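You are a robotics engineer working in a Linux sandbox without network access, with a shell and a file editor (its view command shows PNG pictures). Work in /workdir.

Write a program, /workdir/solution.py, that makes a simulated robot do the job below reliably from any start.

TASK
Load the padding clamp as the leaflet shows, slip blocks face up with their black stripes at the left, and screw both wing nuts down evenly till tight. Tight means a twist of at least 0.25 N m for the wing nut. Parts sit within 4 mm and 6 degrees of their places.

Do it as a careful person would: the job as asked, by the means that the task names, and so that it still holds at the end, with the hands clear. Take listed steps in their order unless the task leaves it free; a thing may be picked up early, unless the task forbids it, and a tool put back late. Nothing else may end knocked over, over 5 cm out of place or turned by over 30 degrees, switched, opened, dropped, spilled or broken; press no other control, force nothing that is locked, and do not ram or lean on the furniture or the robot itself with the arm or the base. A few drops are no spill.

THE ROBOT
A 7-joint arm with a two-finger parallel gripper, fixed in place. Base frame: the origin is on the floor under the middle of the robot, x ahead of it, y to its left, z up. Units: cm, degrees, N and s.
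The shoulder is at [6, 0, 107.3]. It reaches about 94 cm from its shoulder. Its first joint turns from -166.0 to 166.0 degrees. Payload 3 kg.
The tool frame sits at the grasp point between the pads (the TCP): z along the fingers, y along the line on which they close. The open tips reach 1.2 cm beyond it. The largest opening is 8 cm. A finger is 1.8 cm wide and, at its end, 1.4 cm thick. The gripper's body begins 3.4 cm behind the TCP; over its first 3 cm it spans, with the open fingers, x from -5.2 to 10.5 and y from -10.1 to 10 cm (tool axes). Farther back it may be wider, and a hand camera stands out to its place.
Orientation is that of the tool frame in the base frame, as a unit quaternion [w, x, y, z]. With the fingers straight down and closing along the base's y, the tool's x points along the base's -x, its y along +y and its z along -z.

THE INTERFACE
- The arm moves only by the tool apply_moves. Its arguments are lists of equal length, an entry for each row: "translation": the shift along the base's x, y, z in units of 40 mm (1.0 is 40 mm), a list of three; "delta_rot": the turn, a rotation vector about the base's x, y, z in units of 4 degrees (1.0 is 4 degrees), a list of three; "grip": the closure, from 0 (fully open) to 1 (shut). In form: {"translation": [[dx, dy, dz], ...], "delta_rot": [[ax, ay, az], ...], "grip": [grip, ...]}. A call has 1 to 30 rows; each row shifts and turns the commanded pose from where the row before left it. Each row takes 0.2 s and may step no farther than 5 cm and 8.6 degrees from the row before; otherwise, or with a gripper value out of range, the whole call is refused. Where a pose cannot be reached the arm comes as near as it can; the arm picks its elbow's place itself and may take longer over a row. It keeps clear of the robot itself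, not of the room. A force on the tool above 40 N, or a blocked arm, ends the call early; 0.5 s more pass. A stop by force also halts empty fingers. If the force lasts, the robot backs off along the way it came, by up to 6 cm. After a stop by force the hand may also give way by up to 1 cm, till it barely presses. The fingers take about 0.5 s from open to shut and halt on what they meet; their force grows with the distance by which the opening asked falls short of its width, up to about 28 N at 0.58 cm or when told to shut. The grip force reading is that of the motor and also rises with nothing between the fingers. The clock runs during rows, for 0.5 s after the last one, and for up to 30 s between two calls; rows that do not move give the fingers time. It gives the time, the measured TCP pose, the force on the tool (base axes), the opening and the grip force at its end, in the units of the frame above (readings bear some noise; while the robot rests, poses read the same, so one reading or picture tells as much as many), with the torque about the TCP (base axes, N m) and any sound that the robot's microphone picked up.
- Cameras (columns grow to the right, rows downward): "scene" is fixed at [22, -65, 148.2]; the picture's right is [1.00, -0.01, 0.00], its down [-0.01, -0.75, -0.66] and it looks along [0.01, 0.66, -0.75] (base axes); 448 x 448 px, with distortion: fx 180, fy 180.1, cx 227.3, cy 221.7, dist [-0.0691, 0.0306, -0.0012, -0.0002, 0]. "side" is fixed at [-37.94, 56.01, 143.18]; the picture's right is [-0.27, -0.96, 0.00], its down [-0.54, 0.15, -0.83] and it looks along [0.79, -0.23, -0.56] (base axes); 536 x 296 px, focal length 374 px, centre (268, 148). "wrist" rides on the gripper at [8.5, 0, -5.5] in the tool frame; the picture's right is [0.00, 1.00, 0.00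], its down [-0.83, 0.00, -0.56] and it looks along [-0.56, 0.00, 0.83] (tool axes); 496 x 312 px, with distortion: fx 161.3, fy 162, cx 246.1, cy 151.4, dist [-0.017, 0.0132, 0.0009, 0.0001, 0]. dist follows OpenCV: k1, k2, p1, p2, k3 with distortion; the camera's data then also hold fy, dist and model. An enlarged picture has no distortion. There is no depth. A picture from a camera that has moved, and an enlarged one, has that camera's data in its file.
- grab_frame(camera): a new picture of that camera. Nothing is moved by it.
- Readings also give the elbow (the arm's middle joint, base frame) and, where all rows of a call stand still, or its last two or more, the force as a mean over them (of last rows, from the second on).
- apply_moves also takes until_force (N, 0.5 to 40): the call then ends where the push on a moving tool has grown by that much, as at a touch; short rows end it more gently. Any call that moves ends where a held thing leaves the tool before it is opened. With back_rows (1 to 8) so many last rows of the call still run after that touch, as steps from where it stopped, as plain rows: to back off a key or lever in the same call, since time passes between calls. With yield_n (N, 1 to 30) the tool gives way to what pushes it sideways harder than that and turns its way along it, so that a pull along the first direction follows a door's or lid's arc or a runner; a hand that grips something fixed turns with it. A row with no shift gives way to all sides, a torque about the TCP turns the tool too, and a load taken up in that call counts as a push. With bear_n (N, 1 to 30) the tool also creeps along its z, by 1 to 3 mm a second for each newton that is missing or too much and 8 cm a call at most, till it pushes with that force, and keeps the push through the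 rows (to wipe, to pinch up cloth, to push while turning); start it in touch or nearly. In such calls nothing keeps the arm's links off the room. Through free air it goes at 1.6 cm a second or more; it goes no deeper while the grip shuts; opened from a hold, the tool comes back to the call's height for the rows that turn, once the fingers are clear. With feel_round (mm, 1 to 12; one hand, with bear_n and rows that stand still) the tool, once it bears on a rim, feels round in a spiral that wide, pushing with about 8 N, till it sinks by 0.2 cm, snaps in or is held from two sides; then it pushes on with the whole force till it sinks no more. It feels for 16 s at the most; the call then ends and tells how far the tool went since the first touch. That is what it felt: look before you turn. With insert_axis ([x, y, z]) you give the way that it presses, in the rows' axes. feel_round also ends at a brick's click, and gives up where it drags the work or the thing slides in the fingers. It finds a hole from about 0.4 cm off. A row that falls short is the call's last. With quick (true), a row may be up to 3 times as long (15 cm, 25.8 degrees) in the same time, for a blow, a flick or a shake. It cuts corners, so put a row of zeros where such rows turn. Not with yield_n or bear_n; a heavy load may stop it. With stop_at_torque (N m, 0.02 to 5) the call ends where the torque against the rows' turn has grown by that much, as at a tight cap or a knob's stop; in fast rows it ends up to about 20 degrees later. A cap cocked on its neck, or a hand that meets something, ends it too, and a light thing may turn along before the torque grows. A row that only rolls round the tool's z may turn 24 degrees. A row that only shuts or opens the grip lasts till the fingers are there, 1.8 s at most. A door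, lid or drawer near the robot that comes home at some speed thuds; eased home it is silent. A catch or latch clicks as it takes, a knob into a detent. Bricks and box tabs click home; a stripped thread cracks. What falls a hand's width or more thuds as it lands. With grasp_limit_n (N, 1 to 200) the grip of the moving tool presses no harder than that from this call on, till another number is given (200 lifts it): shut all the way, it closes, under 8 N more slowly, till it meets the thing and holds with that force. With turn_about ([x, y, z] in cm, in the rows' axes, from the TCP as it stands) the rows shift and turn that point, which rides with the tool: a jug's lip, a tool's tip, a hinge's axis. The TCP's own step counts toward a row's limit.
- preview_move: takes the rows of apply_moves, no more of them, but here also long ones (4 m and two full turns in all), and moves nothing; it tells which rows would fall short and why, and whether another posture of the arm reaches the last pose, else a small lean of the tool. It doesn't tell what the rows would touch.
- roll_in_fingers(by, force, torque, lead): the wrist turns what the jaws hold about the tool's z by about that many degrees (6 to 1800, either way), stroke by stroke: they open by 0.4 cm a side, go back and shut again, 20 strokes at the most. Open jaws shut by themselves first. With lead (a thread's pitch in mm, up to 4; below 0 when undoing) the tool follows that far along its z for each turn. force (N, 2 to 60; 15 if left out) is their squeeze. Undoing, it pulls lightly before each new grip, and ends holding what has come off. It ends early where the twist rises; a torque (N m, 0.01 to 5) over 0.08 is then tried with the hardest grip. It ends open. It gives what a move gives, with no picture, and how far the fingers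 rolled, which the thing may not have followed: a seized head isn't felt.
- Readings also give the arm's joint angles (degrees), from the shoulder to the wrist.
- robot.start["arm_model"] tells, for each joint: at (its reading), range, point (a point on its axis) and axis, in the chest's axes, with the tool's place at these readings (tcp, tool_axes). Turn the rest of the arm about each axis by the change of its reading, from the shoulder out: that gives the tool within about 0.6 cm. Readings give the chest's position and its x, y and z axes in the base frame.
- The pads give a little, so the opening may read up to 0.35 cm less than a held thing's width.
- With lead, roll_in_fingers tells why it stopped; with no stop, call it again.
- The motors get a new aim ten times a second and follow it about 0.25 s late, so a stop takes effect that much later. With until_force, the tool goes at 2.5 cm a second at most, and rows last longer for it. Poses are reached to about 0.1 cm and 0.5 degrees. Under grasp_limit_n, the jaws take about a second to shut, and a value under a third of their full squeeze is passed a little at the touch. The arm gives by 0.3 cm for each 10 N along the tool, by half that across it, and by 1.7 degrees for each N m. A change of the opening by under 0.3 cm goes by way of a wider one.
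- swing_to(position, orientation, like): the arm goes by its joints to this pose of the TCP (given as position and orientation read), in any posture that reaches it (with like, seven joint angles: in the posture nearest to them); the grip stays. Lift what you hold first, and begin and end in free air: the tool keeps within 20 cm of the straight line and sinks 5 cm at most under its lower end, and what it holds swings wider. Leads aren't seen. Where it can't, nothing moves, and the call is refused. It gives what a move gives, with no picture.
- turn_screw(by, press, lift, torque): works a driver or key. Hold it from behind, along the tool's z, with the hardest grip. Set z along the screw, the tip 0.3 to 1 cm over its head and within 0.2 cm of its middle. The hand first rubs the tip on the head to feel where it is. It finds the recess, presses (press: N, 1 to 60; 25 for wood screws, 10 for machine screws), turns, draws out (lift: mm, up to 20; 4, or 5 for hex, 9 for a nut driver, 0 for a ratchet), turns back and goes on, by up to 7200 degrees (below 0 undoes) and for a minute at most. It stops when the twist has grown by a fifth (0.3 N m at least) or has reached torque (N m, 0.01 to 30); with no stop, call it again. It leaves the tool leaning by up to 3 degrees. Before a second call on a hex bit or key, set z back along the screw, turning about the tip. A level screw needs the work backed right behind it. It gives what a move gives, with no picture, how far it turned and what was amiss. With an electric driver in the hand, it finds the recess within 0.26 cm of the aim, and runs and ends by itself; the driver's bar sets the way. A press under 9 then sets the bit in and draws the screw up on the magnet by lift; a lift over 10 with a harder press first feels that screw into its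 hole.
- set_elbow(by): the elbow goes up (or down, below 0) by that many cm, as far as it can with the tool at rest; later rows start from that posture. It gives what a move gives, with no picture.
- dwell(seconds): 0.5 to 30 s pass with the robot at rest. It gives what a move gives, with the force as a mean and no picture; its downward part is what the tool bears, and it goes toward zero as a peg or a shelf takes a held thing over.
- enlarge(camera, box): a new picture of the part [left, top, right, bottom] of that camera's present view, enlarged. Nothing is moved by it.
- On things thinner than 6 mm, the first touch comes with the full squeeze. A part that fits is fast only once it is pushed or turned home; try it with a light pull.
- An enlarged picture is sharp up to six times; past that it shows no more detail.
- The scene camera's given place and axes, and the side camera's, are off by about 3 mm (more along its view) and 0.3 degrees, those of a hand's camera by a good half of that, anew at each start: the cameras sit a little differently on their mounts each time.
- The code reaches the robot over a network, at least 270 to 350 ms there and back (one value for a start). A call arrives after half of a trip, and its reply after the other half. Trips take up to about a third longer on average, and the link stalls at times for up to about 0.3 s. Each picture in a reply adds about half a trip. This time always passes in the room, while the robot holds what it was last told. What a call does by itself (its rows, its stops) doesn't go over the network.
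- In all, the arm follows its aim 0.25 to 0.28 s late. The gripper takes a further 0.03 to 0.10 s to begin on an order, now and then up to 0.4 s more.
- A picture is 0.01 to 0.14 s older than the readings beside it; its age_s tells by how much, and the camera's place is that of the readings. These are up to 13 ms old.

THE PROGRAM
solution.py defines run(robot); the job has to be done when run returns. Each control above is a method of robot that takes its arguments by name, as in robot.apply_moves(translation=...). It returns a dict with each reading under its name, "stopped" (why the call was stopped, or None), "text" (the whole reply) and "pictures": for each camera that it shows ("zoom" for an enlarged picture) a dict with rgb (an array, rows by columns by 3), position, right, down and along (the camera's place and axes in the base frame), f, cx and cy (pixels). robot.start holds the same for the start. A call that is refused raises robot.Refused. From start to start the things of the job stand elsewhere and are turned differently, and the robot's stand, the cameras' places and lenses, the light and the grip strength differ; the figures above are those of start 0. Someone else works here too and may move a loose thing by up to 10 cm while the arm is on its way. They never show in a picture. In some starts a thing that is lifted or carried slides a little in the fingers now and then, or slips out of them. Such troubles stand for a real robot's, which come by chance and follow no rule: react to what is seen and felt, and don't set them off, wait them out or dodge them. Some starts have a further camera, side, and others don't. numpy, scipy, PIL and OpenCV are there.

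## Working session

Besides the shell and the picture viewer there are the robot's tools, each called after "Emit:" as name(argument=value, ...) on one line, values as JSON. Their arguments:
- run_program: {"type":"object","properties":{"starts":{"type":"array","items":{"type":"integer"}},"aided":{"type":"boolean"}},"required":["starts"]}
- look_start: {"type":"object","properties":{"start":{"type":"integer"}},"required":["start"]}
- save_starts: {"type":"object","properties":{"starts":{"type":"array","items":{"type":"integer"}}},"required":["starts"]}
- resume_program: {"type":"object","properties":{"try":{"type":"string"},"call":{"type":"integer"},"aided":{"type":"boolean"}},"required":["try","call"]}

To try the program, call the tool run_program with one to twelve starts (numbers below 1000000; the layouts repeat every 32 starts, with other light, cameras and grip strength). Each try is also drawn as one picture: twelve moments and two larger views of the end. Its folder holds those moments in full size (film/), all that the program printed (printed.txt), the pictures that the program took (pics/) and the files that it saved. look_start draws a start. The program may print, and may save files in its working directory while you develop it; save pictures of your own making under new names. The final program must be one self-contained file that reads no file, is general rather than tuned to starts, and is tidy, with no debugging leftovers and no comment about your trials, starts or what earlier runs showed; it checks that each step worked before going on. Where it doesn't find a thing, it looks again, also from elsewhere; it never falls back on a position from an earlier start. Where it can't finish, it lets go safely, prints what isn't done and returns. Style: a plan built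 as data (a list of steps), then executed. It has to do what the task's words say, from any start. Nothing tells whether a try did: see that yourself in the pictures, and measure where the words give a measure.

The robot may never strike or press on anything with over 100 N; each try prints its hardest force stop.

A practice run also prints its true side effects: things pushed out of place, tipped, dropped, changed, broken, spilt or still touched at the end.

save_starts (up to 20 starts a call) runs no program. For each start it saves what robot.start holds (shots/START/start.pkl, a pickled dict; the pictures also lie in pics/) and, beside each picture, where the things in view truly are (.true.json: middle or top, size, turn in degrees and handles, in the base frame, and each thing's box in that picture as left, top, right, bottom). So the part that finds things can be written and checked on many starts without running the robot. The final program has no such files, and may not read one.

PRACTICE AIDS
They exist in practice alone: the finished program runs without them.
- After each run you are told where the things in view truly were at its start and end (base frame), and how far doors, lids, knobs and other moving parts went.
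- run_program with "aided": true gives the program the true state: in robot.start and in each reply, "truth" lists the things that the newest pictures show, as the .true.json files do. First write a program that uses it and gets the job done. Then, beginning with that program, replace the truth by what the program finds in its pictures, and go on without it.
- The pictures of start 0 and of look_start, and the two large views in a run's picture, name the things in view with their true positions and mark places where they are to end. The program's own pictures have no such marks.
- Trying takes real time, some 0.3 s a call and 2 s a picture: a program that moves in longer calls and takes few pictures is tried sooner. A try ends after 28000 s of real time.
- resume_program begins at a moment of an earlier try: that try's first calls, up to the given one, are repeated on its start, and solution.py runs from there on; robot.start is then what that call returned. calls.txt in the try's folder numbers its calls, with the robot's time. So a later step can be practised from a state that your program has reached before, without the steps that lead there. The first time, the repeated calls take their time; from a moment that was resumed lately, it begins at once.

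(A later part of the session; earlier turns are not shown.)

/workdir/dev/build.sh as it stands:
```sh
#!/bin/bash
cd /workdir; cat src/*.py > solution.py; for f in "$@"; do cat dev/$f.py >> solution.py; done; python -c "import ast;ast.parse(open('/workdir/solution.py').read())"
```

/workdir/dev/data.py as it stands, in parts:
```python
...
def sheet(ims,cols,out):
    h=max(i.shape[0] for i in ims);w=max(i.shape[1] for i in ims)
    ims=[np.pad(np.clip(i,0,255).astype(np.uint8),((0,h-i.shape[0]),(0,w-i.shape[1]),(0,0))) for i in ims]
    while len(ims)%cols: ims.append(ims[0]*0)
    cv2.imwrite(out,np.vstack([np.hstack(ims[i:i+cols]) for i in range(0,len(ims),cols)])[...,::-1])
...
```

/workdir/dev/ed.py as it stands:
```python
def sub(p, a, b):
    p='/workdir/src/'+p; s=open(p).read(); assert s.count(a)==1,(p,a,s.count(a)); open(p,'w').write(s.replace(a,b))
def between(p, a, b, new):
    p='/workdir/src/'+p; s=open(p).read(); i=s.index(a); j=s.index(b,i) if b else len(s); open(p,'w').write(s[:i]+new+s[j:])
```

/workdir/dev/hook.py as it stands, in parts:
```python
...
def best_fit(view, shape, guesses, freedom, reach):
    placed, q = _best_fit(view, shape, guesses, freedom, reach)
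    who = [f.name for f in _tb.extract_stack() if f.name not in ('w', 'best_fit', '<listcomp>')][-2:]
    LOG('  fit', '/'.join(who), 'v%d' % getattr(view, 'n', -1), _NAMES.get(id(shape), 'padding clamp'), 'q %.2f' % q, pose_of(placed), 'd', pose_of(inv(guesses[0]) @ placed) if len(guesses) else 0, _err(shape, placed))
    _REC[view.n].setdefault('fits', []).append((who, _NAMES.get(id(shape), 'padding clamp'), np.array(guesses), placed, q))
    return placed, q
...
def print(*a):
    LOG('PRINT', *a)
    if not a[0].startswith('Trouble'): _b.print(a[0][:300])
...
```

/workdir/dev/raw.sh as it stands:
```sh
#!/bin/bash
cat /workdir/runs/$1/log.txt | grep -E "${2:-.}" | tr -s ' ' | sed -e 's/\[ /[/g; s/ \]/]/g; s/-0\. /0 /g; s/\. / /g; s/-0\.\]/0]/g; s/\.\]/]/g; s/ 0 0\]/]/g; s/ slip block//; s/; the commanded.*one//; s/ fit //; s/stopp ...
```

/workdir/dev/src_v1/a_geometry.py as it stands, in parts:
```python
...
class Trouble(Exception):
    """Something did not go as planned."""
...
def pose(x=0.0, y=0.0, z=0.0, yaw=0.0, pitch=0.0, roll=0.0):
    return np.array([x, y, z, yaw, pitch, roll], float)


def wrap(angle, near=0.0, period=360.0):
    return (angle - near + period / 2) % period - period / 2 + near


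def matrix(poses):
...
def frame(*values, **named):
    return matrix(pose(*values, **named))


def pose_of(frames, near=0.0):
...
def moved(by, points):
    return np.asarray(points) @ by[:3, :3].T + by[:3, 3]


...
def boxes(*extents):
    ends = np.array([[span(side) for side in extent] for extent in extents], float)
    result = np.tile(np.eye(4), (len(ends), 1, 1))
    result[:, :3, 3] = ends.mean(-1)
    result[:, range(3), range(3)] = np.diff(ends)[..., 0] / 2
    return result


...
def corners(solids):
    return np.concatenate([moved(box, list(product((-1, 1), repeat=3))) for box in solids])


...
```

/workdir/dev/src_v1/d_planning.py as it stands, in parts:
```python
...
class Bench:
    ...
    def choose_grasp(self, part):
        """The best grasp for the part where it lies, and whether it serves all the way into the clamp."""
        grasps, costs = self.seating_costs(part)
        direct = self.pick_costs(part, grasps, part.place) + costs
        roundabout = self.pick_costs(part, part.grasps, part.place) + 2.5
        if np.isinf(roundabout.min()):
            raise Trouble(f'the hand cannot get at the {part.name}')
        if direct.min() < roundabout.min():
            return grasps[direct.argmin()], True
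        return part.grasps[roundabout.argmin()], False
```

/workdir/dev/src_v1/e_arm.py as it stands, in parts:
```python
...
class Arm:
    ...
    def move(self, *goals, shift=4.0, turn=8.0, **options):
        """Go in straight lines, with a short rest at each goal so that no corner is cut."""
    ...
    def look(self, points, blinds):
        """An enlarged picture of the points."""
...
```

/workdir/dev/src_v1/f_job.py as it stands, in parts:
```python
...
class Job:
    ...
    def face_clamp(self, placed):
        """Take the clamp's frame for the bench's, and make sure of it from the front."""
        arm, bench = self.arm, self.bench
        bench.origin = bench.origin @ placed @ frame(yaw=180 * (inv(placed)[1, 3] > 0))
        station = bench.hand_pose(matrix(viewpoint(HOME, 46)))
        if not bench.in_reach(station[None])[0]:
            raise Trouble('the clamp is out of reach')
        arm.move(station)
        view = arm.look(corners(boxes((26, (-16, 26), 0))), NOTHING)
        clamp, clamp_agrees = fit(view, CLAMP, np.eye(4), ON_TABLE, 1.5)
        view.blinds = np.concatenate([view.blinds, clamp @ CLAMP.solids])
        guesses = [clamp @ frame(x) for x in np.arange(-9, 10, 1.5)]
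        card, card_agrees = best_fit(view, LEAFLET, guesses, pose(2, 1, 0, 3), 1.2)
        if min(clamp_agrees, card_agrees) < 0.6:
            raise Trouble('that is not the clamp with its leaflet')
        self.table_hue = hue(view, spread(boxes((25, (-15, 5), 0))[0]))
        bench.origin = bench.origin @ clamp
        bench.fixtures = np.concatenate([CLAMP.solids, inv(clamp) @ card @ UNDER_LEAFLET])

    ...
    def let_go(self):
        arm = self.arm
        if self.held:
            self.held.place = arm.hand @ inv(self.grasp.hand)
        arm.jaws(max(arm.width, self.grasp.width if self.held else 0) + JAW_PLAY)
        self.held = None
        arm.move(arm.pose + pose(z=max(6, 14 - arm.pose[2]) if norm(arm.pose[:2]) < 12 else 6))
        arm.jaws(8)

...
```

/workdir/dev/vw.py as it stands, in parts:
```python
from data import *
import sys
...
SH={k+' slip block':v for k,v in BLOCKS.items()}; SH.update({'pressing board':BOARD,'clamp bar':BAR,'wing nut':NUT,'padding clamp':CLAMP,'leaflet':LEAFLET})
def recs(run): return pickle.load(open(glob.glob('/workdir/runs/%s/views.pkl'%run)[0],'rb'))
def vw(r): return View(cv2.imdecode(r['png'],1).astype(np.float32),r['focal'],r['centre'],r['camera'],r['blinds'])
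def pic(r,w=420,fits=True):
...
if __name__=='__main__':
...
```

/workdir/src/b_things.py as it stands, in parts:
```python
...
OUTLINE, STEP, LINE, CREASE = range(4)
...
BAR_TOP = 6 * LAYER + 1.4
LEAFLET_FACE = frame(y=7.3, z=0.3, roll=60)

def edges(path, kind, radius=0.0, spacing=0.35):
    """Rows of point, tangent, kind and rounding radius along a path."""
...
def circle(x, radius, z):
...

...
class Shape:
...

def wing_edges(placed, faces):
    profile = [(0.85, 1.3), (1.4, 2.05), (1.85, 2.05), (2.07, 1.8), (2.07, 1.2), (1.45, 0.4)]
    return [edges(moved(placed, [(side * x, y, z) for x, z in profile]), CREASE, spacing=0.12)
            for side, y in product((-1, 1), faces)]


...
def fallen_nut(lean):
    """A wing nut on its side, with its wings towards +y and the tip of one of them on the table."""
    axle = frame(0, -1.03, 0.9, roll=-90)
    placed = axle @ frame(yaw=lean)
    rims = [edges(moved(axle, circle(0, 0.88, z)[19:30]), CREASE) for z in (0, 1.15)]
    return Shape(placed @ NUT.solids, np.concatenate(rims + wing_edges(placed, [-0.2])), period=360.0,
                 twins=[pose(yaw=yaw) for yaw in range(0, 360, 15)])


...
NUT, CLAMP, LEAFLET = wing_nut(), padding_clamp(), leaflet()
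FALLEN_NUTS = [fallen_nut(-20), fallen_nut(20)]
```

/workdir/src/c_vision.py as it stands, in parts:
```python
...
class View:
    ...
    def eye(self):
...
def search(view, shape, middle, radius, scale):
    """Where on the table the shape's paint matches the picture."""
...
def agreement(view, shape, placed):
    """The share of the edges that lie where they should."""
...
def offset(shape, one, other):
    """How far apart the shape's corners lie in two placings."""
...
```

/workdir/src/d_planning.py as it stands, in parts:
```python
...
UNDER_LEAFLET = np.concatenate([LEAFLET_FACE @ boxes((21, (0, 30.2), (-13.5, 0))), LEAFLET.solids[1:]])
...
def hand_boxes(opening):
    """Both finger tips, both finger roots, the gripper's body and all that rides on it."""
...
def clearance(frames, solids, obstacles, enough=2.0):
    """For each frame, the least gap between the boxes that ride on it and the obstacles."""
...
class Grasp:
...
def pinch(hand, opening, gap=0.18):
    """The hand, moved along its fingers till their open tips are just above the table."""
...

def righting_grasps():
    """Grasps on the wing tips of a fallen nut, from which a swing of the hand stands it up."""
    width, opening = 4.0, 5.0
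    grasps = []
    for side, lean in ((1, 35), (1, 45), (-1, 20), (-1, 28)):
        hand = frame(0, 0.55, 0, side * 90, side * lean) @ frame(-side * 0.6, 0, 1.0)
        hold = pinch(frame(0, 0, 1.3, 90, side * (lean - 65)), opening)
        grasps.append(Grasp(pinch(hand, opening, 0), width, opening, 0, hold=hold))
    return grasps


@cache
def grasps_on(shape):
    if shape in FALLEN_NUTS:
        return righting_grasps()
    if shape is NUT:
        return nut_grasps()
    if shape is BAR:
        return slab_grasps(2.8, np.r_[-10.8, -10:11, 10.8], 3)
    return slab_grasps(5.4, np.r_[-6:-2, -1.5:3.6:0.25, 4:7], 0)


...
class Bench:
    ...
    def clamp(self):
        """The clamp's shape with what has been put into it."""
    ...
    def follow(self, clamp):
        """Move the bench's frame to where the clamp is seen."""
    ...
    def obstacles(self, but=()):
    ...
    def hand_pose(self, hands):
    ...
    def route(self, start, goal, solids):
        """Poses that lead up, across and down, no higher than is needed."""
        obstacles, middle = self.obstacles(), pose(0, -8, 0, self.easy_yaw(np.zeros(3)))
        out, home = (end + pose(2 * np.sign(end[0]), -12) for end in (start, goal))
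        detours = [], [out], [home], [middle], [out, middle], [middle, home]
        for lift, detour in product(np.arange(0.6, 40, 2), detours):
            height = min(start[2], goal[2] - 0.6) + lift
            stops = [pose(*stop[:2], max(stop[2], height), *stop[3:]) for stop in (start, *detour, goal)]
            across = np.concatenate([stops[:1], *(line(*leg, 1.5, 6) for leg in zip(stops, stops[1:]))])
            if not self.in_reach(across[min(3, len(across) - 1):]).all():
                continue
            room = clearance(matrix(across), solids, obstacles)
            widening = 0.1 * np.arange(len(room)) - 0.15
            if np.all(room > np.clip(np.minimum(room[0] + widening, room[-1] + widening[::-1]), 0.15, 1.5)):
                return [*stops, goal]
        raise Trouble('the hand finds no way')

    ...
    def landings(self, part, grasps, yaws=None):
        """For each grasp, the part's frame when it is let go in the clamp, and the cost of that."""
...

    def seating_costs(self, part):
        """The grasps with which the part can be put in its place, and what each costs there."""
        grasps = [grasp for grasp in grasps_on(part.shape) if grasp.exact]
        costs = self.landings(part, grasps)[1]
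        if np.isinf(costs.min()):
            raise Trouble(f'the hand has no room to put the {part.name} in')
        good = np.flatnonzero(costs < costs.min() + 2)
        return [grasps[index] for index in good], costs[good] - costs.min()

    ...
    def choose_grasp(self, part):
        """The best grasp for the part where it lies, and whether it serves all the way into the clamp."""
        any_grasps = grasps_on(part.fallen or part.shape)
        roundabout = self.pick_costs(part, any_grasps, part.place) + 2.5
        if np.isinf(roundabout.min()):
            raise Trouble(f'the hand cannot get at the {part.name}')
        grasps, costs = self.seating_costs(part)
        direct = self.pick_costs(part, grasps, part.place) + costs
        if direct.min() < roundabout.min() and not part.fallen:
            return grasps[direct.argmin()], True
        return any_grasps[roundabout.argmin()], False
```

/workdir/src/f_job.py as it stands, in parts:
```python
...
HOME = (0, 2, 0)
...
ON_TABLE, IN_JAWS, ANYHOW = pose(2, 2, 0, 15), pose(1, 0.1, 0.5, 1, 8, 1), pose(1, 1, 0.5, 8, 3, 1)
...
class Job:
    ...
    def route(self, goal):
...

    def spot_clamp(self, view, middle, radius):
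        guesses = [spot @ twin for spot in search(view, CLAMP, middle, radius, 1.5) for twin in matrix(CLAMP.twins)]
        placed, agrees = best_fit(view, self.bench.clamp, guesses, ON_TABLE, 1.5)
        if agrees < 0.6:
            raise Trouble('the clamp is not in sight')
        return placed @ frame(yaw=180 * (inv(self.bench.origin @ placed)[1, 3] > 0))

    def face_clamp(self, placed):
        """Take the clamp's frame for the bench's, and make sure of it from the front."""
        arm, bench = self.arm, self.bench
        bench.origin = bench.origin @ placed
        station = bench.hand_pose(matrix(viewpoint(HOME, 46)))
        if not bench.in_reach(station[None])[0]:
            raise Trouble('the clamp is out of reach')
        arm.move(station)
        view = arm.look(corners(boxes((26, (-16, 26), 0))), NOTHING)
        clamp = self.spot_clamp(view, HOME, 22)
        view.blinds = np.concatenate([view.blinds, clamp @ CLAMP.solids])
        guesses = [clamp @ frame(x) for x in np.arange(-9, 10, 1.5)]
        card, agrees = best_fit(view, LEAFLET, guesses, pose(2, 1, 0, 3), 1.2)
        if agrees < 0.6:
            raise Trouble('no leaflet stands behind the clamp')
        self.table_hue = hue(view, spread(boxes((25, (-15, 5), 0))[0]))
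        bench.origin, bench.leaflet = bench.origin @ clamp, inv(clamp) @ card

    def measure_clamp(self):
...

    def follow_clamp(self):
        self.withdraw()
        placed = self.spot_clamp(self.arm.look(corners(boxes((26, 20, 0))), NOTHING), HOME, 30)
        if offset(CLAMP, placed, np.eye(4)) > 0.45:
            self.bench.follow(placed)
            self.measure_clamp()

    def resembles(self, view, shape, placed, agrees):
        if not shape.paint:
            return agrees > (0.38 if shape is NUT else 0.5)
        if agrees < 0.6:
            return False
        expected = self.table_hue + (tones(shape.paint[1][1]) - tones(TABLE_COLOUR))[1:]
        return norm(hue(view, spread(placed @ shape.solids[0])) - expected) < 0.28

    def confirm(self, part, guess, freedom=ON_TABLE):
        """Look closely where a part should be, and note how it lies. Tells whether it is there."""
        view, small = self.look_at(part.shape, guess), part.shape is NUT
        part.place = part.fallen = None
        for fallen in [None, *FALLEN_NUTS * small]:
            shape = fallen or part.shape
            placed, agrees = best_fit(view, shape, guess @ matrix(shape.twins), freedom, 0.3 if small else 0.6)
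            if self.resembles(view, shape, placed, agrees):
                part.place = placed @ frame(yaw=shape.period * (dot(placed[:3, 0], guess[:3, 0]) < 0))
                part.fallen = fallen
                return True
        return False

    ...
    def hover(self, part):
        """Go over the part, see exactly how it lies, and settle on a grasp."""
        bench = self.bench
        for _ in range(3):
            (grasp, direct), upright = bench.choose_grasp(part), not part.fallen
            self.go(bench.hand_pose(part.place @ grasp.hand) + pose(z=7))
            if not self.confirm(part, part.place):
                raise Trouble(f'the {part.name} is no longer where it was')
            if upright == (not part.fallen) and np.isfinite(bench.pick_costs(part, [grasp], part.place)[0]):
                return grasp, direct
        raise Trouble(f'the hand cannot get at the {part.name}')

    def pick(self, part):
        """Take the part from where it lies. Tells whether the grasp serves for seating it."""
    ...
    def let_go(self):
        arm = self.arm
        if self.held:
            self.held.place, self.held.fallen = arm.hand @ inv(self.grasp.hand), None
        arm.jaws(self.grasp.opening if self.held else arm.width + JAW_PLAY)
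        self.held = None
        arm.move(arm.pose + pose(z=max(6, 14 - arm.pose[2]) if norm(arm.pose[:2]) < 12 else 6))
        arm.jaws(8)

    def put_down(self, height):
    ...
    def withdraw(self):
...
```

```bash
cd /workdir && dev/raw.sh '035*' | head -60
```

```text
follow_clamp/spot_clamp v0 padding clamp q 0.78 [-0.03 0.03 0 -0.02] d [-10.03 -11.31 0 -0.02] err [-0.04 0.05 1.02] -0.0 tilt 0
recognise/confirm v2 wing nut q 0.30 [-51.47 -16.91 0 0.25] d [0.33 -0.11 0 0.25] err [-16.49 -33.29 0.12] -50.7 tilt 90
recognise/confirm v2 nut q 0.24 [-51.78 -16.94 0 41.73] d [0.02 -0.14 0 41.73] err [-16.79 -33.33 0.13] -9.3 tilt 90
recognise/confirm v2 nut q 0.24 [-51.36 -16.89 0 45.28] d [0.44 -0.09 0 45.28] err [-16.38 -33.28 0.13] -5.7 tilt 90
recognise/confirm v3 wing nut q 0.24 [-34.92 16 0 44.55] d [0.08 -0.4 0 44.55] err [0.06 -0.38 0.12] -6.4 tilt 90
recognise/confirm v3 nut q 0.39 [-34.98 16.25 0 -45.06] d [0.02 -0.15 0 -45.06] err [0 -0.13 0.13] -96.0 tilt 90
recognise/confirm v3 nut q 0.82 [-35.04 16.3 0 -130.52] d [-0.04 -0.1 0 -130.52] err [-0.06 -0.08 0.13] 178.5 tilt 90
! choose_grasp #9 the hand cannot get at the left wing nut
! pick #9 the hand cannot get at the left wing nut
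PRINT Trouble: the hand cannot get at the left wing nut
jaws 8.01 [-31 -5.26 37.74 89.87 -0.23 -0.23] 8.01 [0.6, 0.5, 0.1]
jaws 8.81 [-31 -5.26 37.74 89.87 -0.23 -0.23] 8.01 [0.6, -0.4, 0.6]
jaws 8 [-31.02 -5.35 43.63 89.87 -0.23 -0.23] 8.01 [0.7, -0.6, 0.8]
follow_clamp/spot_clamp v4 padding clamp q 0.74 [13.05 13.02 0 -0.38] d [3.05 1.69 0 -0.38] err [13.03 13.05 1.02] -0.4 tilt 0
! recover #18 the arm fell short
recognise/confirm v7 wing nut q 0.31 [28.79 13.62 0 127.48] d [-0.01 -0.18 0 127.48] err [31.93 26.69 -11.68] 39.1 tilt 0
recognise/confirm v7 nut q 0.26 [28.67 14.13 0 137.55] d [-0.13 0.33 0 137.55] err [31.81 27.2 -11.67] -130.8 tilt 0
recognise/confirm v7 nut q 0.29 [28.84 13.47 0 106.36] d [0.04 -0.33 0 106.36] err [31.99 26.54 -11.67] -162.0 tilt 0
recognise/confirm v8 wing nut q 0.37 [7.94 12.79 0 172.19] d [-0.06 -0.01 0 172.19] err [11.08 25.86 -11.68] 83.8 tilt 0
recognise/confirm v8 nut q 0.47 [8.01 12.65 0 -126.33] d [0.01 -0.15 0 -126.33] err [11.16 25.72 -11.67] -34.7 tilt 0
recognise/confirm v8 nut q 0.50 [8.29 12.7 0 16.3] d [0.29 -0.1 0 16.3] err [11.44 25.77 -11.67] 107.9 tilt 0
recognise/confirm v9 wing nut q 0.19 [33.58 -10.49 0 91.69] d [-0.02 -0.09 0 91.69] err [36.73 2.58 -11.68] 3.3 tilt 0
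recognise/confirm v9 nut q 0.25 [33.98 -10.21 0 15.34] d [0.38 0.19 0 15.34] err [37.13 2.86 -11.67] 107.0 tilt 0
recognise/confirm v9 nut q 0.28 [33.81 -9.95 0 -130.54] d [0.21 0.45 0 -130.54] err [36.96 3.12 -11.67] -38.9 tilt 0
recognise/confirm v10 wing nut q 0.34 [8.13 22.07 0 22.68] d [-0.27 0.07 0 22.68] err [11.28 35.14 -11.68] -65.7 tilt 0
recognise/confirm v10 nut q 0.48 [8.25 22.01 0 -11.6] d [-0.15 0.01 0 -11.6] err [11.39 35.08 -11.67] 80.0 tilt 0
recognise/confirm v10 nut q 0.56 [8.09 22.15 0 118.66] d [-0.31 0.15 0 118.66] err [11.24 35.22 -11.67] -149.7 tilt 0
! choose_grasp #26 the hand cannot get at the left wing nut
! pick #26 the hand cannot get at the left wing nut
PRINT Trouble: the hand cannot get at the left wing nut
jaws 8 [30.82 -10.19 36.6 89.88 -8.26 0.26] 8.01 [0.3, 0.1, -0.3]
jaws 8.81 [30.82 -10.19 36.6 89.88 -8.26 0.26] 8.01 [0.5, -0.7, -0.8]
jaws 8 [30.72 -10.29 42.44 89.88 -8.26 0.26] 8.01 [0.1, -0.3, 0.6]
follow_clamp/spot_clamp v11 padding clamp q 0.58 [-14.31 -4.95 0 0.43] d [-0.98 1.05 0 0.43] err [-1.37 8.18 1.02] 0.1 tilt 0
! recover #32 the clamp is not in sight
recognise/confirm v13 wing nut q 0.20 [-43.37 1.78 0 92.9] d [-0.17 -0.22 0 92.9] err [4.67 -1.27 0.12] 41.5 tilt 90
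recognise/confirm v13 nut q 0.34 [-43.09 1.84 0 -120.26] d [0.11 -0.16 0 -120.26] err [4.96 -1.21 0.13] -171.6 tilt 90
recognise/confirm v13 nut q 0.37 [-43.18 2.01 0 14.96] d [0.02 0.01 0 14.96] err [4.87 -1.04 0.13] -36.4 tilt 90
recognise/confirm v14 wing nut q 0.23 [-38.61 22.27 0 69.16] d [-0.01 -0.13 0 69.16] err [9.44 19.22 0.12] 17.8 tilt 90
recognise/confirm v14 nut q 0.34 [-38.47 22.31 0 54.08] d [0.13 -0.09 0 54.08] err [9.58 19.26 0.13] 2.7 tilt 90
recognise/confirm v14 nut q 0.34 [-38.65 22.5 0 -156.94] d [-0.05 0.1 0 -156.94] err [9.39 19.45 0.13] 151.7 tilt 90
recognise/confirm v15 wing nut q 0.18 [-56.92 22.86 0 134.34] d [0.08 0.06 0 134.34] err [-8.87 19.81 0.12] 83.0 tilt 90
recognise/confirm v15 nut q 0.26 [-56.52 22.93 0 -111.37] d [0.48 0.13 0 -111.37] err [-8.47 19.88 0.13] -162.7 tilt 90
recognise/confirm v15 nut q 0.28 [-56.39 22.51 0 -122.31] d [0.61 -0.29 0 -122.31] err [-8.34 19.47 0.13] -173.7 tilt 90
recognise/confirm v16 wing nut q 0.39 [-37.08 -5.9 0 118.89] d [0.12 -0.1 0 118.89] err [10.97 -8.95 0.12] 67.5 tilt 90
! choose_grasp #39 the hand has no room to put the left wing nut in
! pick #39 the hand has no room to put the left wing nut in
PRINT Trouble: the hand has no room to put the left wing nut in
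jaws 8 [-30.98 -5.3 37.84 90.02 -0.12 -0.23] 8.01 [0.2, -0.3, -0.3]
jaws 8.81 [-30.98 -5.3 37.84 90.02 -0.12 -0.23] 8.01 [-0.7, 0.3, 0.3]
jaws 8 [-30.88 -5.35 43.77 90.02 -0.12 -0.23] 8.01 [0.2, -0.5, -0.1]
follow_clamp/spot_clamp v17 padding clamp q 0.61 [-15.15 15.65 0 5.45] d [-1.82 20.98 0 5.45] err [-2.2 28.78 1.02] 5.1 tilt 0
! recover #47 the hand finds no way
end 47 527.0 cpu 27
```

```bash
cd /workdir/dev; python - <<'E'
from ed import *
p='d_planning.py'
between(p,'def righting_grasps','@cache\ndef grasps_on','''def fallen_nut_grasps():
    """Grasps on the wing tips, from which a swing of the hand stands the nut up, and others that only move it."""
    def on_tips(side, lean):
        return pinch(frame(0, 0.55, 0, side * 90, side * lean) @ frame(-0.6 * np.sign(side * lean), 0, 1), 5.0, 0)

    grasps = [Grasp(on_tips(side, lean), 4.0, 5.0, 0, True, pinch(frame(0, 0, 1.3, 90, side * (lean - 65)), 5.0))
              for side, lean in ((1, 35), (1, 45), (-1, 20), (-1, 28))]
    for side, pitch in product((-1, 1), range(-25, 51, 5)):
        grasps.append(Grasp(on_tips(side, side * pitch), 4.0, 5.0, 1.5 + abs(pitch) / 20))
        grasps += [Grasp(pinch(frame(0, -0.2, 1.1, 90 * side - 90 + skew, pitch, roll), 4.2), 1.5, 4.2,
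                         abs(skew) / 20 + abs(pitch) / 20 + (roll / 9) ** 2)
                   for skew, roll in product((-30, -15, 0, 15, 30), (-12, -6, 0, 6, 12))]
    return grasps


''')
sub(p,"return righting_grasps()","return fallen_nut_grasps()")
sub(p,'''    def seating_costs(self, part):
        """The grasps with which the part can be put in its place, and what each costs there."""
        grasps = [grasp for grasp in grasps_on(part.shape) if grasp.exact]
        costs = self.landings(part, grasps)[1]
''','''    def seating_costs(self, part):
        """The grasps with which the part can be put in its place, or stood up, and what each costs there."""
        grasps = [grasp for grasp in grasps_on(part.fallen or part.shape) if grasp.exact]
        costs = np.zeros(len(grasps)) if part.fallen else self.landings(part, grasps)[1]
''')
sub(p,"if direct.min() < roundabout.min() and not part.fallen:","if direct.min() < roundabout.min():")
sub(p,"and whether it serves all the way into the clamp.","and whether it does more than move it to a better spot.")
sub(p,'''        out, home = (end''','''        if clearance(matrix([goal]), solids, obstacles)[0] < 0.1:
            raise Trouble('the hand has no room where it should go')
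        out, home = (end''')
p='f_job.py'
sub(p,'''        for _ in range(3):
            if self.pick(part):
                return
            self.put_down(2.5 if part.fallen else 0.6)
''','''        for _ in range(4):
            if not self.pick(part):
                self.put_down(0.6)
            elif part.fallen:
                part.fallen = None
                self.arm.move(self.arm.pose + pose(z=3))
                self.put_down(2.5)
            else:
                return
''')
sub(p,"self.held.place, self.held.fallen = arm.hand @ inv(self.grasp.hand), None","self.held.place = arm.hand @ inv(self.grasp.hand)")
between(p,'    def spot_clamp','    def face_clamp','''    def spot_clamp(self, view, middle, radius):
        guesses = [spot @ twin for spot in search(view, CLAMP, middle, radius, 1.5) for twin in matrix(CLAMP.twins)]
        placed, agrees = best_fit(view, CLAMP, guesses, ON_TABLE, 1.5)
        if agrees < 0.6:
            raise Trouble('the clamp is not in sight')
        return placed @ frame(yaw=180 * (inv(self.bench.origin @ placed)[1, 3] > 0))

''')
sub(p,"        clamp = self.spot_clamp(view, HOME, 22)\n","        clamp, clamp_agrees = best_fit(view, CLAMP, matrix(CLAMP.twins), ON_TABLE, 1.5)\n")
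sub(p,'''        card, agrees = best_fit(view, LEAFLET, guesses, pose(2, 1, 0, 3), 1.2)
        if agrees < 0.6:
            raise Trouble('no leaflet stands behind the clamp')''','''        card, card_agrees = best_fit(view, LEAFLET, guesses, pose(2, 1, 0, 3), 1.2)
        if min(clamp_agrees, card_agrees) < 0.6:
            raise Trouble('that is not the clamp with its leaflet')''')
between(p,'    def follow_clamp','    def resembles','''    def follow_clamp(self):
        """Look for the clamp where it was, then further round, and measure it anew if it has moved."""
        self.withdraw()
        view = self.arm.look(corners(boxes((26, 18, 0))), self.bench.leaflet @ UNDER_LEAFLET)
        for ticks, least in (([0], 0.6), (np.arange(-10, 11, 2), 0.72)):
            guesses = [frame(x, y) for x, y in product(ticks, repeat=2)]
            placed, agrees = best_fit(view, self.bench.clamp, guesses, ON_TABLE, 1.2)
            if agrees > least:
                break
        else:
            raise Trouble('the clamp is not in sight')
        if offset(CLAMP, placed, np.eye(4)) > 0.45:
            self.bench.follow(placed)
            self.measure_clamp()

''')
E
cat > t15.py <<'E'
from vw import *
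ON=pose(2,2,0,15); T=[];F=[];seen=set()
for d in sorted(glob.glob('/workdir/runs/0[23][1359]*/views.pkl')):
    d=d.split('/')[-2]
    for i,r in enumerate(recs(d)):
        fs=[f for f in r.get('fits',[]) if f[1]=='wing nut' and 'start_nut' not in f[0]]
        if d.startswith('033'): fs=[[0,0,[frame(-35,16.4)]]]
        if not fs: continue
        gs=fs[0][2][0]; key=(d,tuple(gs[:2,3].round()),tuple((r['hand'][:3,3]/3).round()))
        if key in seen: continue
        seen.add(key); v=vw(r)
        q=[best_fit(v,S,gs@matrix(S.twins),ON,.3)[1] for S in [NUT]+FALLEN_NUTS]
        N=[t['tilt'] for t in r['truth'] if t['name']=='wing nut' and norm(moved(inv(r['origin']),t['centre'])[:2]-gs[:2,3])<1]
        (T if N else F).append((q[0],max(q[1:]),N[0] if N else -1,d,i))
U=np.array([t[:2] for t in T if t[2]<45]); print('up',len(U),np.percentile(U,[0,10,50,100],axis=0).T)
print('fallen',np.array([t[:2] for t in T if t[2]>45]).T); X=np.array([t[:2] for t in F]); print('false',len(X),np.sort(X,0)[-8:].T)
print(sorted(t[::1] for t in T if t[2]<45)[:4]); print(sorted(F)[-4:])
ims=[]
for t in sorted(t for t in T if t[2]<45)[:8:2]+sorted(F)[-4:]: ims.append(pic(recs(t[3])[t[4]],360))
sheet(ims,4,'/workdir/pics/v.png')
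E
python t15.py | sed 's/np.float64//g; s/\(\.[0-9][0-9]\)[0-9]*/\1/g'
```

```text
up 73 [[0.42 0.5  0.59 0.82]
 [0.18 0.25 0.34 0.49]]
fallen [[0.23 0.2  0.14 0.17 0.23 0.24]
 [0.83 0.84 0.85 0.9  0.84 0.82]]
false 39 [[0.23 0.23 0.23 0.3  0.31 0.34 0.37 0.39]
 [0.3  0.3  0.32 0.34 0.37 0.44 0.5  0.56]]
[((0.41), (0.18), 0, '031_start29', 18), ((0.46), (0.44), 0, '031_start35', 149), ((0.48), (0.22), 0, '031_start17', 19), ((0.49), (0.36), 0, '029_start6', 61)]
[((0.30), (0.28), -1, '035_start17', 7), ((0.34), (0.55), -1, '035_start17', 10), ((0.36), (0.49), -1, '035_start17', 8), ((0.39), (0.44), -1, '035_start17', 16)]
```

View /workdir/pics/v.png

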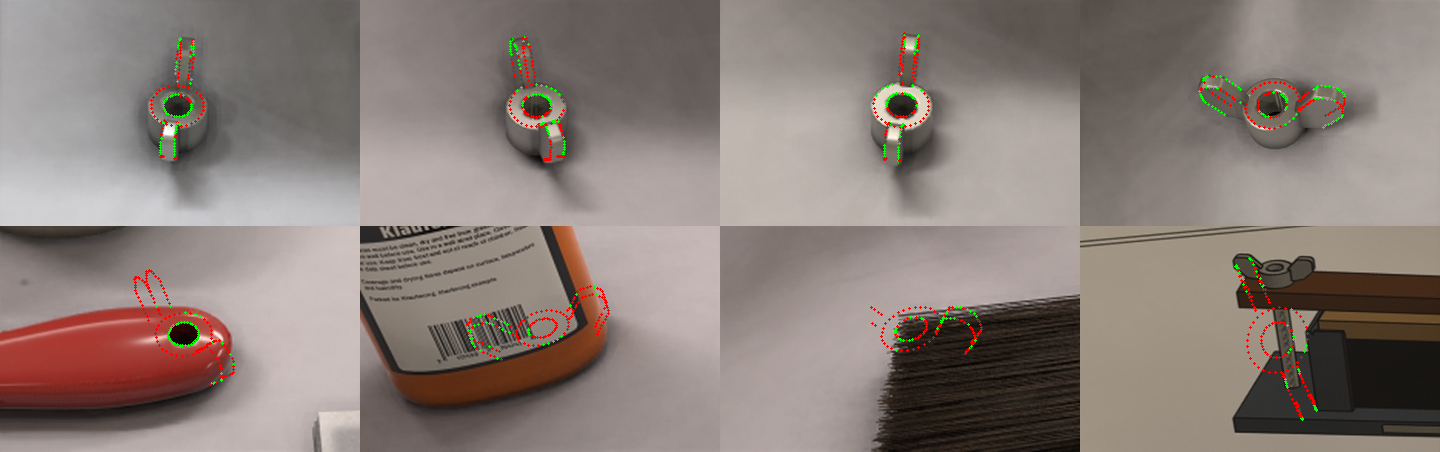

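```bash
cd /workdir/dev; cat > t16.py <<'E'
from vw import *
ON=pose(2,2,0,15); D=[];seen=set()
for d in sorted(glob.glob('/workdir/runs/0[23][1359]*/views.pkl')):
    d=d.split('/')[-2]
    for i,r in enumerate(recs(d)):
        fs=[f for f in r.get('fits',[]) if f[1]=='wing nut' and 'start_nut' not in f[0]]
        if not fs: continue
        gs=fs[0][2][0]; key=(d,tuple(gs[:2,3].round()),tuple((r['hand'][:3,3]/3).round()))
        if key in seen: continue
        seen.add(key)
        N=[inv(r['origin'])@frame(*t['centre'],t['yaw']) for t in r['truth'] if t['name']=='wing nut' and t['tilt']<45 and norm(moved(inv(r['origin']),t['centre'])[:2]-gs[:2,3])<1]
        D.append((vw(r),gs,N[0] if N else None))
full=[(0.85, 1.3), (1.4, 2.05), (1.85, 2.05), (2.07, 1.8), (2.07, 1.2), (1.45, 0.4)]
def mk(rh,ro,z,n,t,kind):
    W=[edges([(s*x,y,zz) for x,zz in full[:n]],CREASE,spacing=.12) for s,y in product((-1,1),(-t,t))]
    return replace(NUT,edges=np.concatenate([edges(circle(0,rh,z)[::-1],STEP),edges(circle(0,ro,z),kind),*W]))
for a in [(.43,.85,1.15,5,.2,CREASE),(.39,.85,1.15,5,.2,CREASE),(.39,.82,1.2,5,.18,CREASE),(.39,.88,1.15,4,.18,CREASE),(.36,.85,1.15,4,.2,CREASE),(.39,.85,1.15,4,.16,CREASE)]:
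    S=mk(*a); T=[];F=[]
    for v,gs,N in D:
        p,q=best_fit(v,S,gs@matrix(S.twins),ON,.3)
        try: ch=np.mean([agreement(v,S,p@frame(x,y)) for x,y in product((-.35,.35),repeat=2)])
        except Trouble: ch=0
        if N is None: F.append((q,q-ch))
        else: T.append((q,q-ch,norm((p-N)[:2,3]),abs(wrap(pose_of(p)[3]-pose_of(N)[3],0,180))))
    T=np.array(T); print(a,np.percentile(T[:,0],[0,10,50]),np.percentile(T[:,1],[0,10,50]),np.percentile(T[:,2:],[50,100],axis=0).ravel(),np.sort(F,0)[-3:].T.ravel())
E
python t16.py
```

```text
(0.43, 0.85, 1.15, 5, 0.2, 3) [0.51 0.67 0.74] [0.35 0.5  0.54] [ 0.07  0.39  0.19 19.16] [0.37 0.41 0.41 0.16 0.18 0.23]
(0.39, 0.85, 1.15, 5, 0.2, 3) [0.53 0.57 0.64] [0.33 0.39 0.44] [0.07 0.39 0.19 2.17] [0.38 0.4  0.44 0.17 0.17 0.19]
(0.39, 0.82, 1.2, 5, 0.18, 3) [0.46 0.56 0.63] [0.25 0.37 0.43] [ 0.07  0.39  0.19 12.6 ] [0.32 0.4  0.42 0.16 0.19 0.2 ]
(0.39, 0.88, 1.15, 4, 0.18, 3) [0.56 0.62 0.67] [0.36 0.41 0.45] [0.07 0.45 0.24 1.61] [0.37 0.4  0.45 0.21 0.21 0.22]
(0.36, 0.85, 1.15, 4, 0.2, 3) [0.42 0.5  0.56] [0.24 0.31 0.37] [0.07 0.42 0.19 2.42] [0.34 0.36 0.42 0.16 0.18 0.18]
(0.39, 0.85, 1.15, 4, 0.16, 3) [0.52 0.6  0.66] [0.32 0.38 0.44] [0.07 0.36 0.18 1.55] [0.35 0.37 0.47 0.19 0.19 0.19]
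```

```bash
cd /workdir/dev; sed -i 's/^for a in \[.*/for a in [(.43,.88,1.15,4,.18,CREASE),(.45,.86,1.15,4,.17,CREASE),(.43,.86,1.1,4,.17,CREASE),(.45,.86,1.2,4,.17,CREASE)]:/' t16.py; python t16.py
```

```text
(0.43, 0.88, 1.15, 4, 0.18, 3) [0.68 0.72 0.78] [0.41 0.5  0.55] [0.08 0.45 0.18 1.55] [0.38 0.39 0.44 0.19 0.19 0.23]
(0.45, 0.86, 1.15, 4, 0.17, 3) [0.7  0.75 0.8 ] [0.42 0.52 0.58] [0.07 0.29 0.17 1.41] [0.37 0.38 0.45 0.19 0.19 0.21]
(0.43, 0.86, 1.1, 4, 0.17, 3) [0.67 0.73 0.79] [0.41 0.51 0.57] [0.08 0.36 0.22 1.29] [0.38 0.4  0.45 0.22 0.22 0.23]
(0.45, 0.86, 1.2, 4, 0.17, 3) [0.63 0.71 0.77] [0.4  0.48 0.56] [0.07 0.44 0.2  1.79] [0.37 0.4  0.43 0.19 0.19 0.23]
```

```bash
cd /workdir/dev; python - <<'E'
from ed import *
p='b_things.py'
between(p,'def wing_edges','def fallen_nut','''def wing_edges(placed, profile, faces):
    return [edges(moved(placed, [(side * x, y, z) for x, z in profile]), CREASE, spacing=0.12)
            for side, y in product((-1, 1), faces)]


def wing_nut():
    rims = [edges(circle(0, 0.45, 1.15)[::-1], STEP), edges(circle(0, 0.86, 1.15), CREASE)]
    return Shape(boxes((0.9, 0.9, (0, 1.1)), (2.07, 0.2, (0.3, 2.05))),
                 np.concatenate(rims + wing_edges(np.eye(4), WING[:4], (-0.17, 0.17))),
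                 twins=[pose(yaw=yaw) for yaw in range(0, 180, 15)])


''')
sub(p,"wing_edges(placed, [-0.2])","wing_edges(placed, WING, [-0.2])")
sub(p,"LEAFLET_FACE = frame","WING = [(0.85, 1.3), (1.4, 2.05), (1.85, 2.05), (2.07, 1.8), (2.07, 1.2), (1.45, 0.4)]\nLEAFLET_FACE = frame")
p='f_job.py'
sub(p,'''        if not shape.paint:
            return agrees > (0.38 if shape is NUT else 0.5)
        if agrees < 0.6:
            return False
''','''        if agrees < 0.6 or not shape.paint:
            return agrees >= 0.6
''')
E
cd ..; dev/build.sh spy hook state x3
```

```text
(no output)
```

Emit:
resume_program(try="031_start17", call=207, aided=true)

```text
start 17: the program ran to its end; ended at 598 s after 87 calls; force stops 0; side effects: none; picture: runs/036_start17/film.png
truly, at the start (base frame, cm): yellow slip block middle [64.7, 29.8, 76.8], turned -76.0 degrees; pink slip block middle [55.2, 30.6, 76.8], turned -81.0 degrees; white slip block middle [55.6, -19.5, 76.8], turned 73.0 degrees; green slip block middle [65.4, -14.8, 76.8], turned -92.0 degrees; plywood pressing board middle [76.7, -28.9, 76.8], turned 11.0 degrees; brown clamp bar middle [56.3, 4.7, 76.7], turned -96.0 degrees; wing nut middle [76.4, 34.6, 77.0], turned -151.0 degrees; wing nut middle [84.8, 37.2, 77.0], turned 16.0 degrees; padding clamp middle [65.2, 8.0, 81.9], turned -90.0 degrees
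truly, at the end (base frame, cm): yellow slip block middle [65.1, 8.1, 78.4], turned -90.0 degrees; pink slip block middle [65.2, 8.0, 80.0], turned -90.0 degrees; white slip block middle [65.2, 8.1, 81.6], turned -90.0 degrees; green slip block middle [65.3, 7.9, 83.2], turned -90.0 degrees; plywood pressing board middle [65.3, 7.9, 84.8], turned -90.0 degrees; brown clamp bar middle [65.2, 8.1, 86.3], turned 90.0 degrees; wing nut middle [65.2, -1.8, 88.7], turned 178.0 degrees; wing nut middle [65.2, 17.8, 88.7], turned -73.0 degrees; padding clamp middle [65.2, 8.0, 81.9], turned -90.0 degrees; leaflet middle [82.1, 8.0, 89.3], turned -90.0 degrees; red wrapped booklet pack middle [99.8, 10.9, 87.9], turned 90.0 degrees; red wrapped booklet pack middle [99.7, 10.6, 91.3], turned 88.0 degrees; red wrapped booklet pack middle [99.8, 10.7, 84.5], turned 87.0 degrees; red wrapped booklet pack middle [100.0, 10.5, 94.7], turned 90.0 degrees; red wrapped booklet pack middle [99.9, 10.6, 81.1], turned 87.0 degrees; red wrapped booklet pack middle [99.8, 10.4, 98.1], turned 90.0 degrees
```

```bash
cd /workdir && dev/raw.sh '036*' | grep -v 'q 0.[0-3]' | head -60
```

```text
_run/follow_clamp v0 padding clamp q 0.80 [-0.02 0.03 0 -0.01] d [-0.02 0.03 0 -0.01] err [-0.04 0.05 1.02] 0.0 tilt 0
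recognise/confirm v3 nut q 0.78 [-34.97 16.27 0 -130.75] d [0.03 -0.13 0 -130.75] err [0.01 -0.12 0.13] 178.3 tilt 90
choose_grasp #9 t438 [-31.04 -5.3 37.76 89.87 0 -0.23] w 8.01 j3 1.6 left wing nut [0.39 0.15 1.98 30 30 -6] w1.5 c3.4 False
hover/confirm v4 nut q 0.51 [-35.17 16.2 0 -134.47] d [0.18 -0.11 0 -3.72] err [-0.19 -0.19 0.13] 174.5 tilt 90
hover/confirm v4 nut q 0.84 [-35 16.36 0 -128.57] d [-0.05 -0.08 0 2.18] err [-0.01 -0.03 0.13] -179.6 tilt 90
jaws 0 [-35.15 16.13 1.89 261.53 29.96 -5.83] 1.44 [-0.3, -0.4, 0.1]
pick #17 t458 [-35.15 16.13 1.89 261.53 29.96 -5.83] w 1.44 j3 11.2 ([-0.3, -0.4, 0.1], 34.5)
 #19  4: touch [-0.1, -0.3, 0.8]
lower #19 t463 [-34.2 6.79 1.89 261.53 29.96 -5.83] w 1.44 j3 3.0 True
jaws 2.3 [-34.2 6.79 1.89 261.53 29.96 -5.83] 2.31 [-0.7, 1.0, -0.2]
jaws 8 [-34.32 6.73 7.95 261.53 29.96 -5.83] 7.99 [0.0, 0.2, -0.1]
put_down #23 t468 [-34.32 6.73 7.95 261.53 29.96 -5.83] w 7.99 j3 5.9 ([0.0, 0.2, -0.1], 0.1)
choose_grasp #23 t468 [-34.32 6.73 7.95 261.53 29.96 -5.83] w 7.99 j3 5.9 left wing nut [0 0.43 1.44 -90 -20 0] w4.0 c0.0 True
hover/confirm v8 nut q 0.53 [-33.75 6.87 0 -65.01] d [-0.06 0.27 0 63.56] err [0.03 -0.11 0.13] -164.0 tilt 90
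hover/confirm v8 nut q 0.88 [-33.69 6.93 0 -82.04] d [-0.14 0.29 0 46.54] err [0.09 -0.06 0.13] 179.0 tilt 90
choose_grasp #25 t474 [-33.48 6.81 8.36 141.33 -19.72 0.1] w 7.99 j3 8.7 left wing nut [0 -0.2 1.38 -180] w1.5 c0.0 False
hover/confirm v9 nut q 0.47 [-33.7 6.49 0 -84.05] d [0.43 -0.07 0 -2.01] err [0.08 -0.49 0.13] 177.0 tilt 90
hover/confirm v9 nut q 0.83 [-33.73 6.9 0 -81.21] d [0.03 -0.05 0 0.82] err [0.05 -0.09 0.13] 179.8 tilt 90
jaws 0 [-33.95 6.87 1.4 98.7 -0.22 -0.13] 1.49 [0.0, -0.1, 0.9]
pick #33 t492 [-33.95 6.87 1.4 98.7 -0.22 -0.13] w 1.49 j3 -4.7 ([0.0, -0.1, 0.9], 33.8)
 #35  3: touch [0.5, 0.0, 0.9]
lower #35 t496 [-34.14 3.98 1.41 98.7 -0.22 -0.13] w 1.49 j3 -4.6 True
jaws 2.3 [-34.14 3.98 1.41 98.7 -0.22 -0.13] 2.27 [-0.3, -0.7, -0.2]
jaws 8 [-33.94 3.86 7.36 98.7 -0.22 -0.13] 8.02 [0.0, -0.1, -1.1]
put_down #39 t501 [-33.94 3.86 7.36 98.7 -0.22 -0.13] w 8.02 j3 -4.7 ([0.0, -0.1, -1.1], 0.0)
choose_grasp #39 t501 [-33.94 3.86 7.36 98.7 -0.22 -0.13] w 8.02 j3 -4.7 left wing nut [0 0.87 1.5 90 35 0] w4.0 c0.0 True
hover/confirm v13 nut q 0.57 [-33.84 3.83 0 -84.84] d [0.19 0.13 0 -3.62] err [0.04 -0.15 0.13] 176.2 tilt 90
hover/confirm v13 nut q 0.79 [-33.84 3.94 0 -80.16] d [0.08 0.15 0 1.05] err [0.05 -0.04 0.13] -179.1 tilt 90
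jaws 0 [-33.06 4.17 1.53 9.63 35.12 0.07] 3.94 [0.1, 0.1, -0.5]
pick #47 t515 [-33.06 4.17 1.53 9.63 35.12 0.07] w 3.94 j3 3.7 ([0.1, 0.1, -0.5], 33.8)
 #50  7: touch [-0.9, -0.2, 0.5]
lower #50 t524 [-34.04 6.9 2.32 40.06 -30.18 -0.28] w 3.94 j3 -29.0 True
jaws 4.8 [-34.04 6.9 2.32 40.06 -30.18 -0.28] 4.73 [-0.8, -0.6, -0.1]
jaws 8 [-34.16 7.02 8.27 40.06 -30.18 -0.28] 7.96 [-0.5, -0.2, -0.1]
put_down #54 t529 [-34.16 7.02 8.27 40.06 -30.18 -0.28] w 7.96 j3 -29.7 ([-0.5, -0.2, -0.1], 0.2)
choose_grasp #54 t529 [-34.16 7.02 8.27 40.06 -30.18 -0.28] w 7.96 j3 -29.7 left wing nut [0 0 1.38 0] w1.8 c0.0 True
hover/confirm v17 wing nut q 0.41 [-33.92 7 0 -37.21] d [0.05 0.06 0 13.21] err [0.37 0.31 0.02] -6.2 tilt 0
! pick #57 the left wing nut is no longer where it was
PRINT Trouble: the left wing nut is no longer where it was
jaws 8 [-34.06 6.88 8.47 309.14] 7.96 [0.4, 0.3, -1.5]
jaws 8.76 [-34.07 6.88 8.47 309.14] 7.96 [-0.3, -0.2, -0.2]
jaws 8 [-33.95 6.93 14.42 309.14] 7.96 [0.0, -0.1, -0.3]
recover/follow_clamp v18 padding clamp q 0.80 [0.04 0.17 0 -1.01] d [0.04 0.17 0 -1.01] err [0.02 0.19 1.02] -1.0 tilt 0
recover #64 t555 [-0.25 -5.26 37.84 90.21 0.23 -0.23] w 7.96 j3 17.8 ([0.2, 0.4, 0.0], 0.0)
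recognise/confirm v20 wing nut q 0.81 [-34.34 6.73 0 148.73] d [0.06 -0.07 0 148.73] err [-0.05 0.04 0.02] -0.3 tilt 0
choose_grasp #68 t560 [-30.85 -5.25 37.41 90.1 -0.23 -0.11] w 7.96 j3 1.1 left wing nut [0 0 1.38 -180] w1.8 c0.0 True
hover/confirm v21 wing nut q 0.89 [-34.21 6.78 0 -30.19] d [0.08 0.11 0 1.08] err [0.07 0.09 0.02] 0.8 tilt 0
jaws 0 [-34.2 6.84 1.42 149.89 0.2 0.11] 1.74 [0.6, 0.1, 0.4]
pick #76 t574 [-34.2 6.84 1.42 149.89 0.2 0.11] w 1.74 j3 8.0 ([0.6, 0.1, 0.4], 34.0)
start_nut/check_clamp v24 padding clamp q 0.88 [-0.01 -0.06 0 0.01] d [-0.01 -0.06 0 0.01] err [-0.02 -0.04 1.02] 0.0 tilt 0
 #83  4: touch [0.4, -0.1, 0.7]
lower #83 t588 [-9.78 -0.03 13.08 286.54 -0.06 -0.36] w 1.74 j3 35.2 True
 #85  5: touch [3.4, -1.2, -0.4]
jaws 5.6 [-9.82 -0.09 12.99 16.57 -0.3 -0.21] 5.6 [0.6, -0.1, -0.3]
end 87 597.7 cpu 10
```

```bash
cd /workdir/dev; python - <<'E'
exec(open('t16.py').read().split('full=')[0])
rng=np.random.default_rng(1); import time
for reach,tw in((.3,0),(.6,0),(.9,0),(.6,1),(.4,1)):
  out=[]; t0=time.time()
  for d in(0,.5,.9):
    ok=[]
    for v,gs,N in D[::2]:
        if N is None: continue
        a=rng.uniform(0,7); g0=frame(*(N[:2,3]+d*np.array([np.cos(a),np.sin(a)])),0,rng.uniform(0,180))
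        G=g0@matrix(NUT.twins)
        p,q=best_fit(v,NUT,G,ON,reach)
        if tw and q<.6: p,q=best_fit(v,NUT,np.concatenate([frame(x,y)@G for x,y in product((-.5,.5),repeat=2)]),ON,reach)
        ok.append(q>.6 and norm((p-N)[:2,3])<.25)
    out.append(np.mean(ok))
  print(reach,tw,np.array(out),'%.0fs'%(time.time()-t0))
E
```

```text
0.3 0 [1.   0.14 0.  ] 22s
0.6 0 [1.   1.   0.25] 25s
0.9 0 [1.   1.   0.92] 29s
0.6 1 [1. 1. 1.] 38s
0.4 1 [1.   1.   0.78] 62s
```

```bash
cd /workdir/dev; sed -i 's/0.3 if small else 0.6/0.9 if small else 0.6/' ../src/f_job.py; cat > mv.py <<'E'
from vw import *
for d in sorted(sum((glob.glob('/workdir/runs/%s/views.pkl'%a) for a in sys.argv[1:]),[])):
    d=d.split('/')[-2]; R=recs(d); O=inv(R[-1]['origin']); first={}; said=set(); out=[]
    for r in R:
        for t in r['truth']:
            n=t['name']; p=np.r_[moved(O,t['centre']),t['yaw'],t.get('tilt',0)]
            if not any(k in n for k in('slip block','board','clamp','nut','leaflet','brush','glue b','tape roll')): continue
            L=first.setdefault(n,[])
            if len(L)<(2 if 'nut' in n else 1) and all(norm((p-q)[:2])>.3 for q in L): L.append(p); continue
            q=min(L,key=lambda q:norm((p-q)[:2])+abs(wrap(p[3]-q[3]))); key=(n,tuple(q))
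            if norm((p-q)[:2])>.35 and key not in said:
                said.add(key)
                if abs(p[2]-q[2])<1 and norm((pose_of(r['hand'])-p)[:2])>1.5: out.append('%s %s +%s dy%.0f t%.0f'%(n.replace(' slip block',''),q[:2].round(),(p-q)[:2].round(1),wrap(p[3]-q[3]),p[4]))
    if out: print(d,' | '.join(out))
E
python mv.py '029*' '031*'
```

```text
Traceback (most recent call last):
  File "/workdir/dev/mv.py", line 13, in <module>
    if abs(p[2]-q[2])<1 and norm((pose_of(r['hand'])-p)[:2])>1.5: out.append('%s %s +%s dy%.0f t%.0f'%(n.replace(' slip block',''),q[:2].round(),(p-q)[:2].round(1),wrap(p[3]-q[3]),p[4]))
                                  ~~~~~~~~~~~~~~~~~~^~
ValueError: operands could not be broadcast together with shapes (6,) (5,) 
```

```bash
cd /workdir/dev; cat > t17.py <<'E'
from t9 import *
import collections
rng=np.random.default_rng(0); C=collections.Counter(); ex=[]
for s in range(32):
    b=mk(s)
    for n,p in b.parts.items():
        old=p.place
        for k in range(6):
            for _ in range(50):
                a=rng.uniform(0,7); p.place=frame(*rng.uniform(5,10)*np.array([np.cos(a),np.sin(a)]))@old
                if corners(p.solids)[:,1].min()>-17.5 and clearance(p.place[None],p.shape.solids,b.obstacles([p]))[0]>1.0: break
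            else: continue
            C[n,'n']+=1
            try:
                gr,d=b.choose_grasp(p); b.route(pose(0,0,16,0,12),b.hand_pose(p.place@gr.hand)+pose(z=7),hand_boxes(8))
            except Trouble as e: C[n,'f']+=1; ex.append((s,n[:6],p.place[:2,3].round(),str(e)[9:18]))
        p.place=p.seat; p.seated=True
print({n[:6]:(C[n,'f'],C[n,'n']) for n in b.parts}); print(' '.join('%d %s%s%s;'%e for e in ex))
E
python t17.py
```

```text
{'yellow': (2, 188), 'pink s': (0, 192), 'white ': (1, 190), 'green ': (0, 192), 'pressi': (21, 192), 'clamp ': (0, 192), 'left w': (1, 192), 'right ': (17, 192)}
1 pressi[30. 21.]cannot ge; 1 pressi[30. 18.]cannot ge; 2 white [21. -7.]cannot ge; 3 right [-24.  22.]cannot ge; 5 pressi[33. 18.]cannot ge; 5 pressi[39. 15.]cannot ge; 5 pressi[34. 18.]cannot ge; 5 pressi[35. 15.]cannot ge; 6 right [-28.  25.]cannot ge; 6 right [-30.  26.]cannot ge; 7 pressi[34. 24.]cannot ge; 7 right [-24.  22.]cannot ge; 9 right [-26.  25.]cannot ge; 10 pressi[43. 20.]cannot ge; 10 pressi[31. 20.]cannot ge; 10 pressi[44. 17.]cannot ge; 10 pressi[33. 23.]cannot ge; 11 pressi[40. 19.]cannot ge; 13 pressi[40. 22.]cannot ge; 15 left w[-24.  18.]cannot ge; 17 right [-23.  22.]cannot ge; 17 right [-23.  22.]cannot ge; 22 pressi[31. 19.]cannot ge; 22 pressi[30. 15.]cannot ge; 22 pressi[31. 15.]cannot ge; 22 pressi[33. 15.]cannot ge; 22 right [-31.  25.]cannot ge; 22 right [-31.  26.]cannot ge; 24 pressi[36. 16.]cannot ge; 24 pressi[40. 13.]cannot ge; 24 right [-27.  25.]cannot ge; 24 right [-29.  25.]cannot ge; 24 right [-29.  25.]cannot ge; 25 right [-32.  22.]cannot ge; 26 pressi[49.  8.]cannot ge; 26 pressi[49.  8.]cannot ge; 26 right [-26.  18.]cannot ge; 28 yellow[-28.  -3.]cannot ge; 28 yellow[-29.  -3.]cannot ge; 28 right [-26.  24.]cannot ge; 30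 right [-25.  26.]cannot ge; 30 right [-24.  26.]cannot ge;
```

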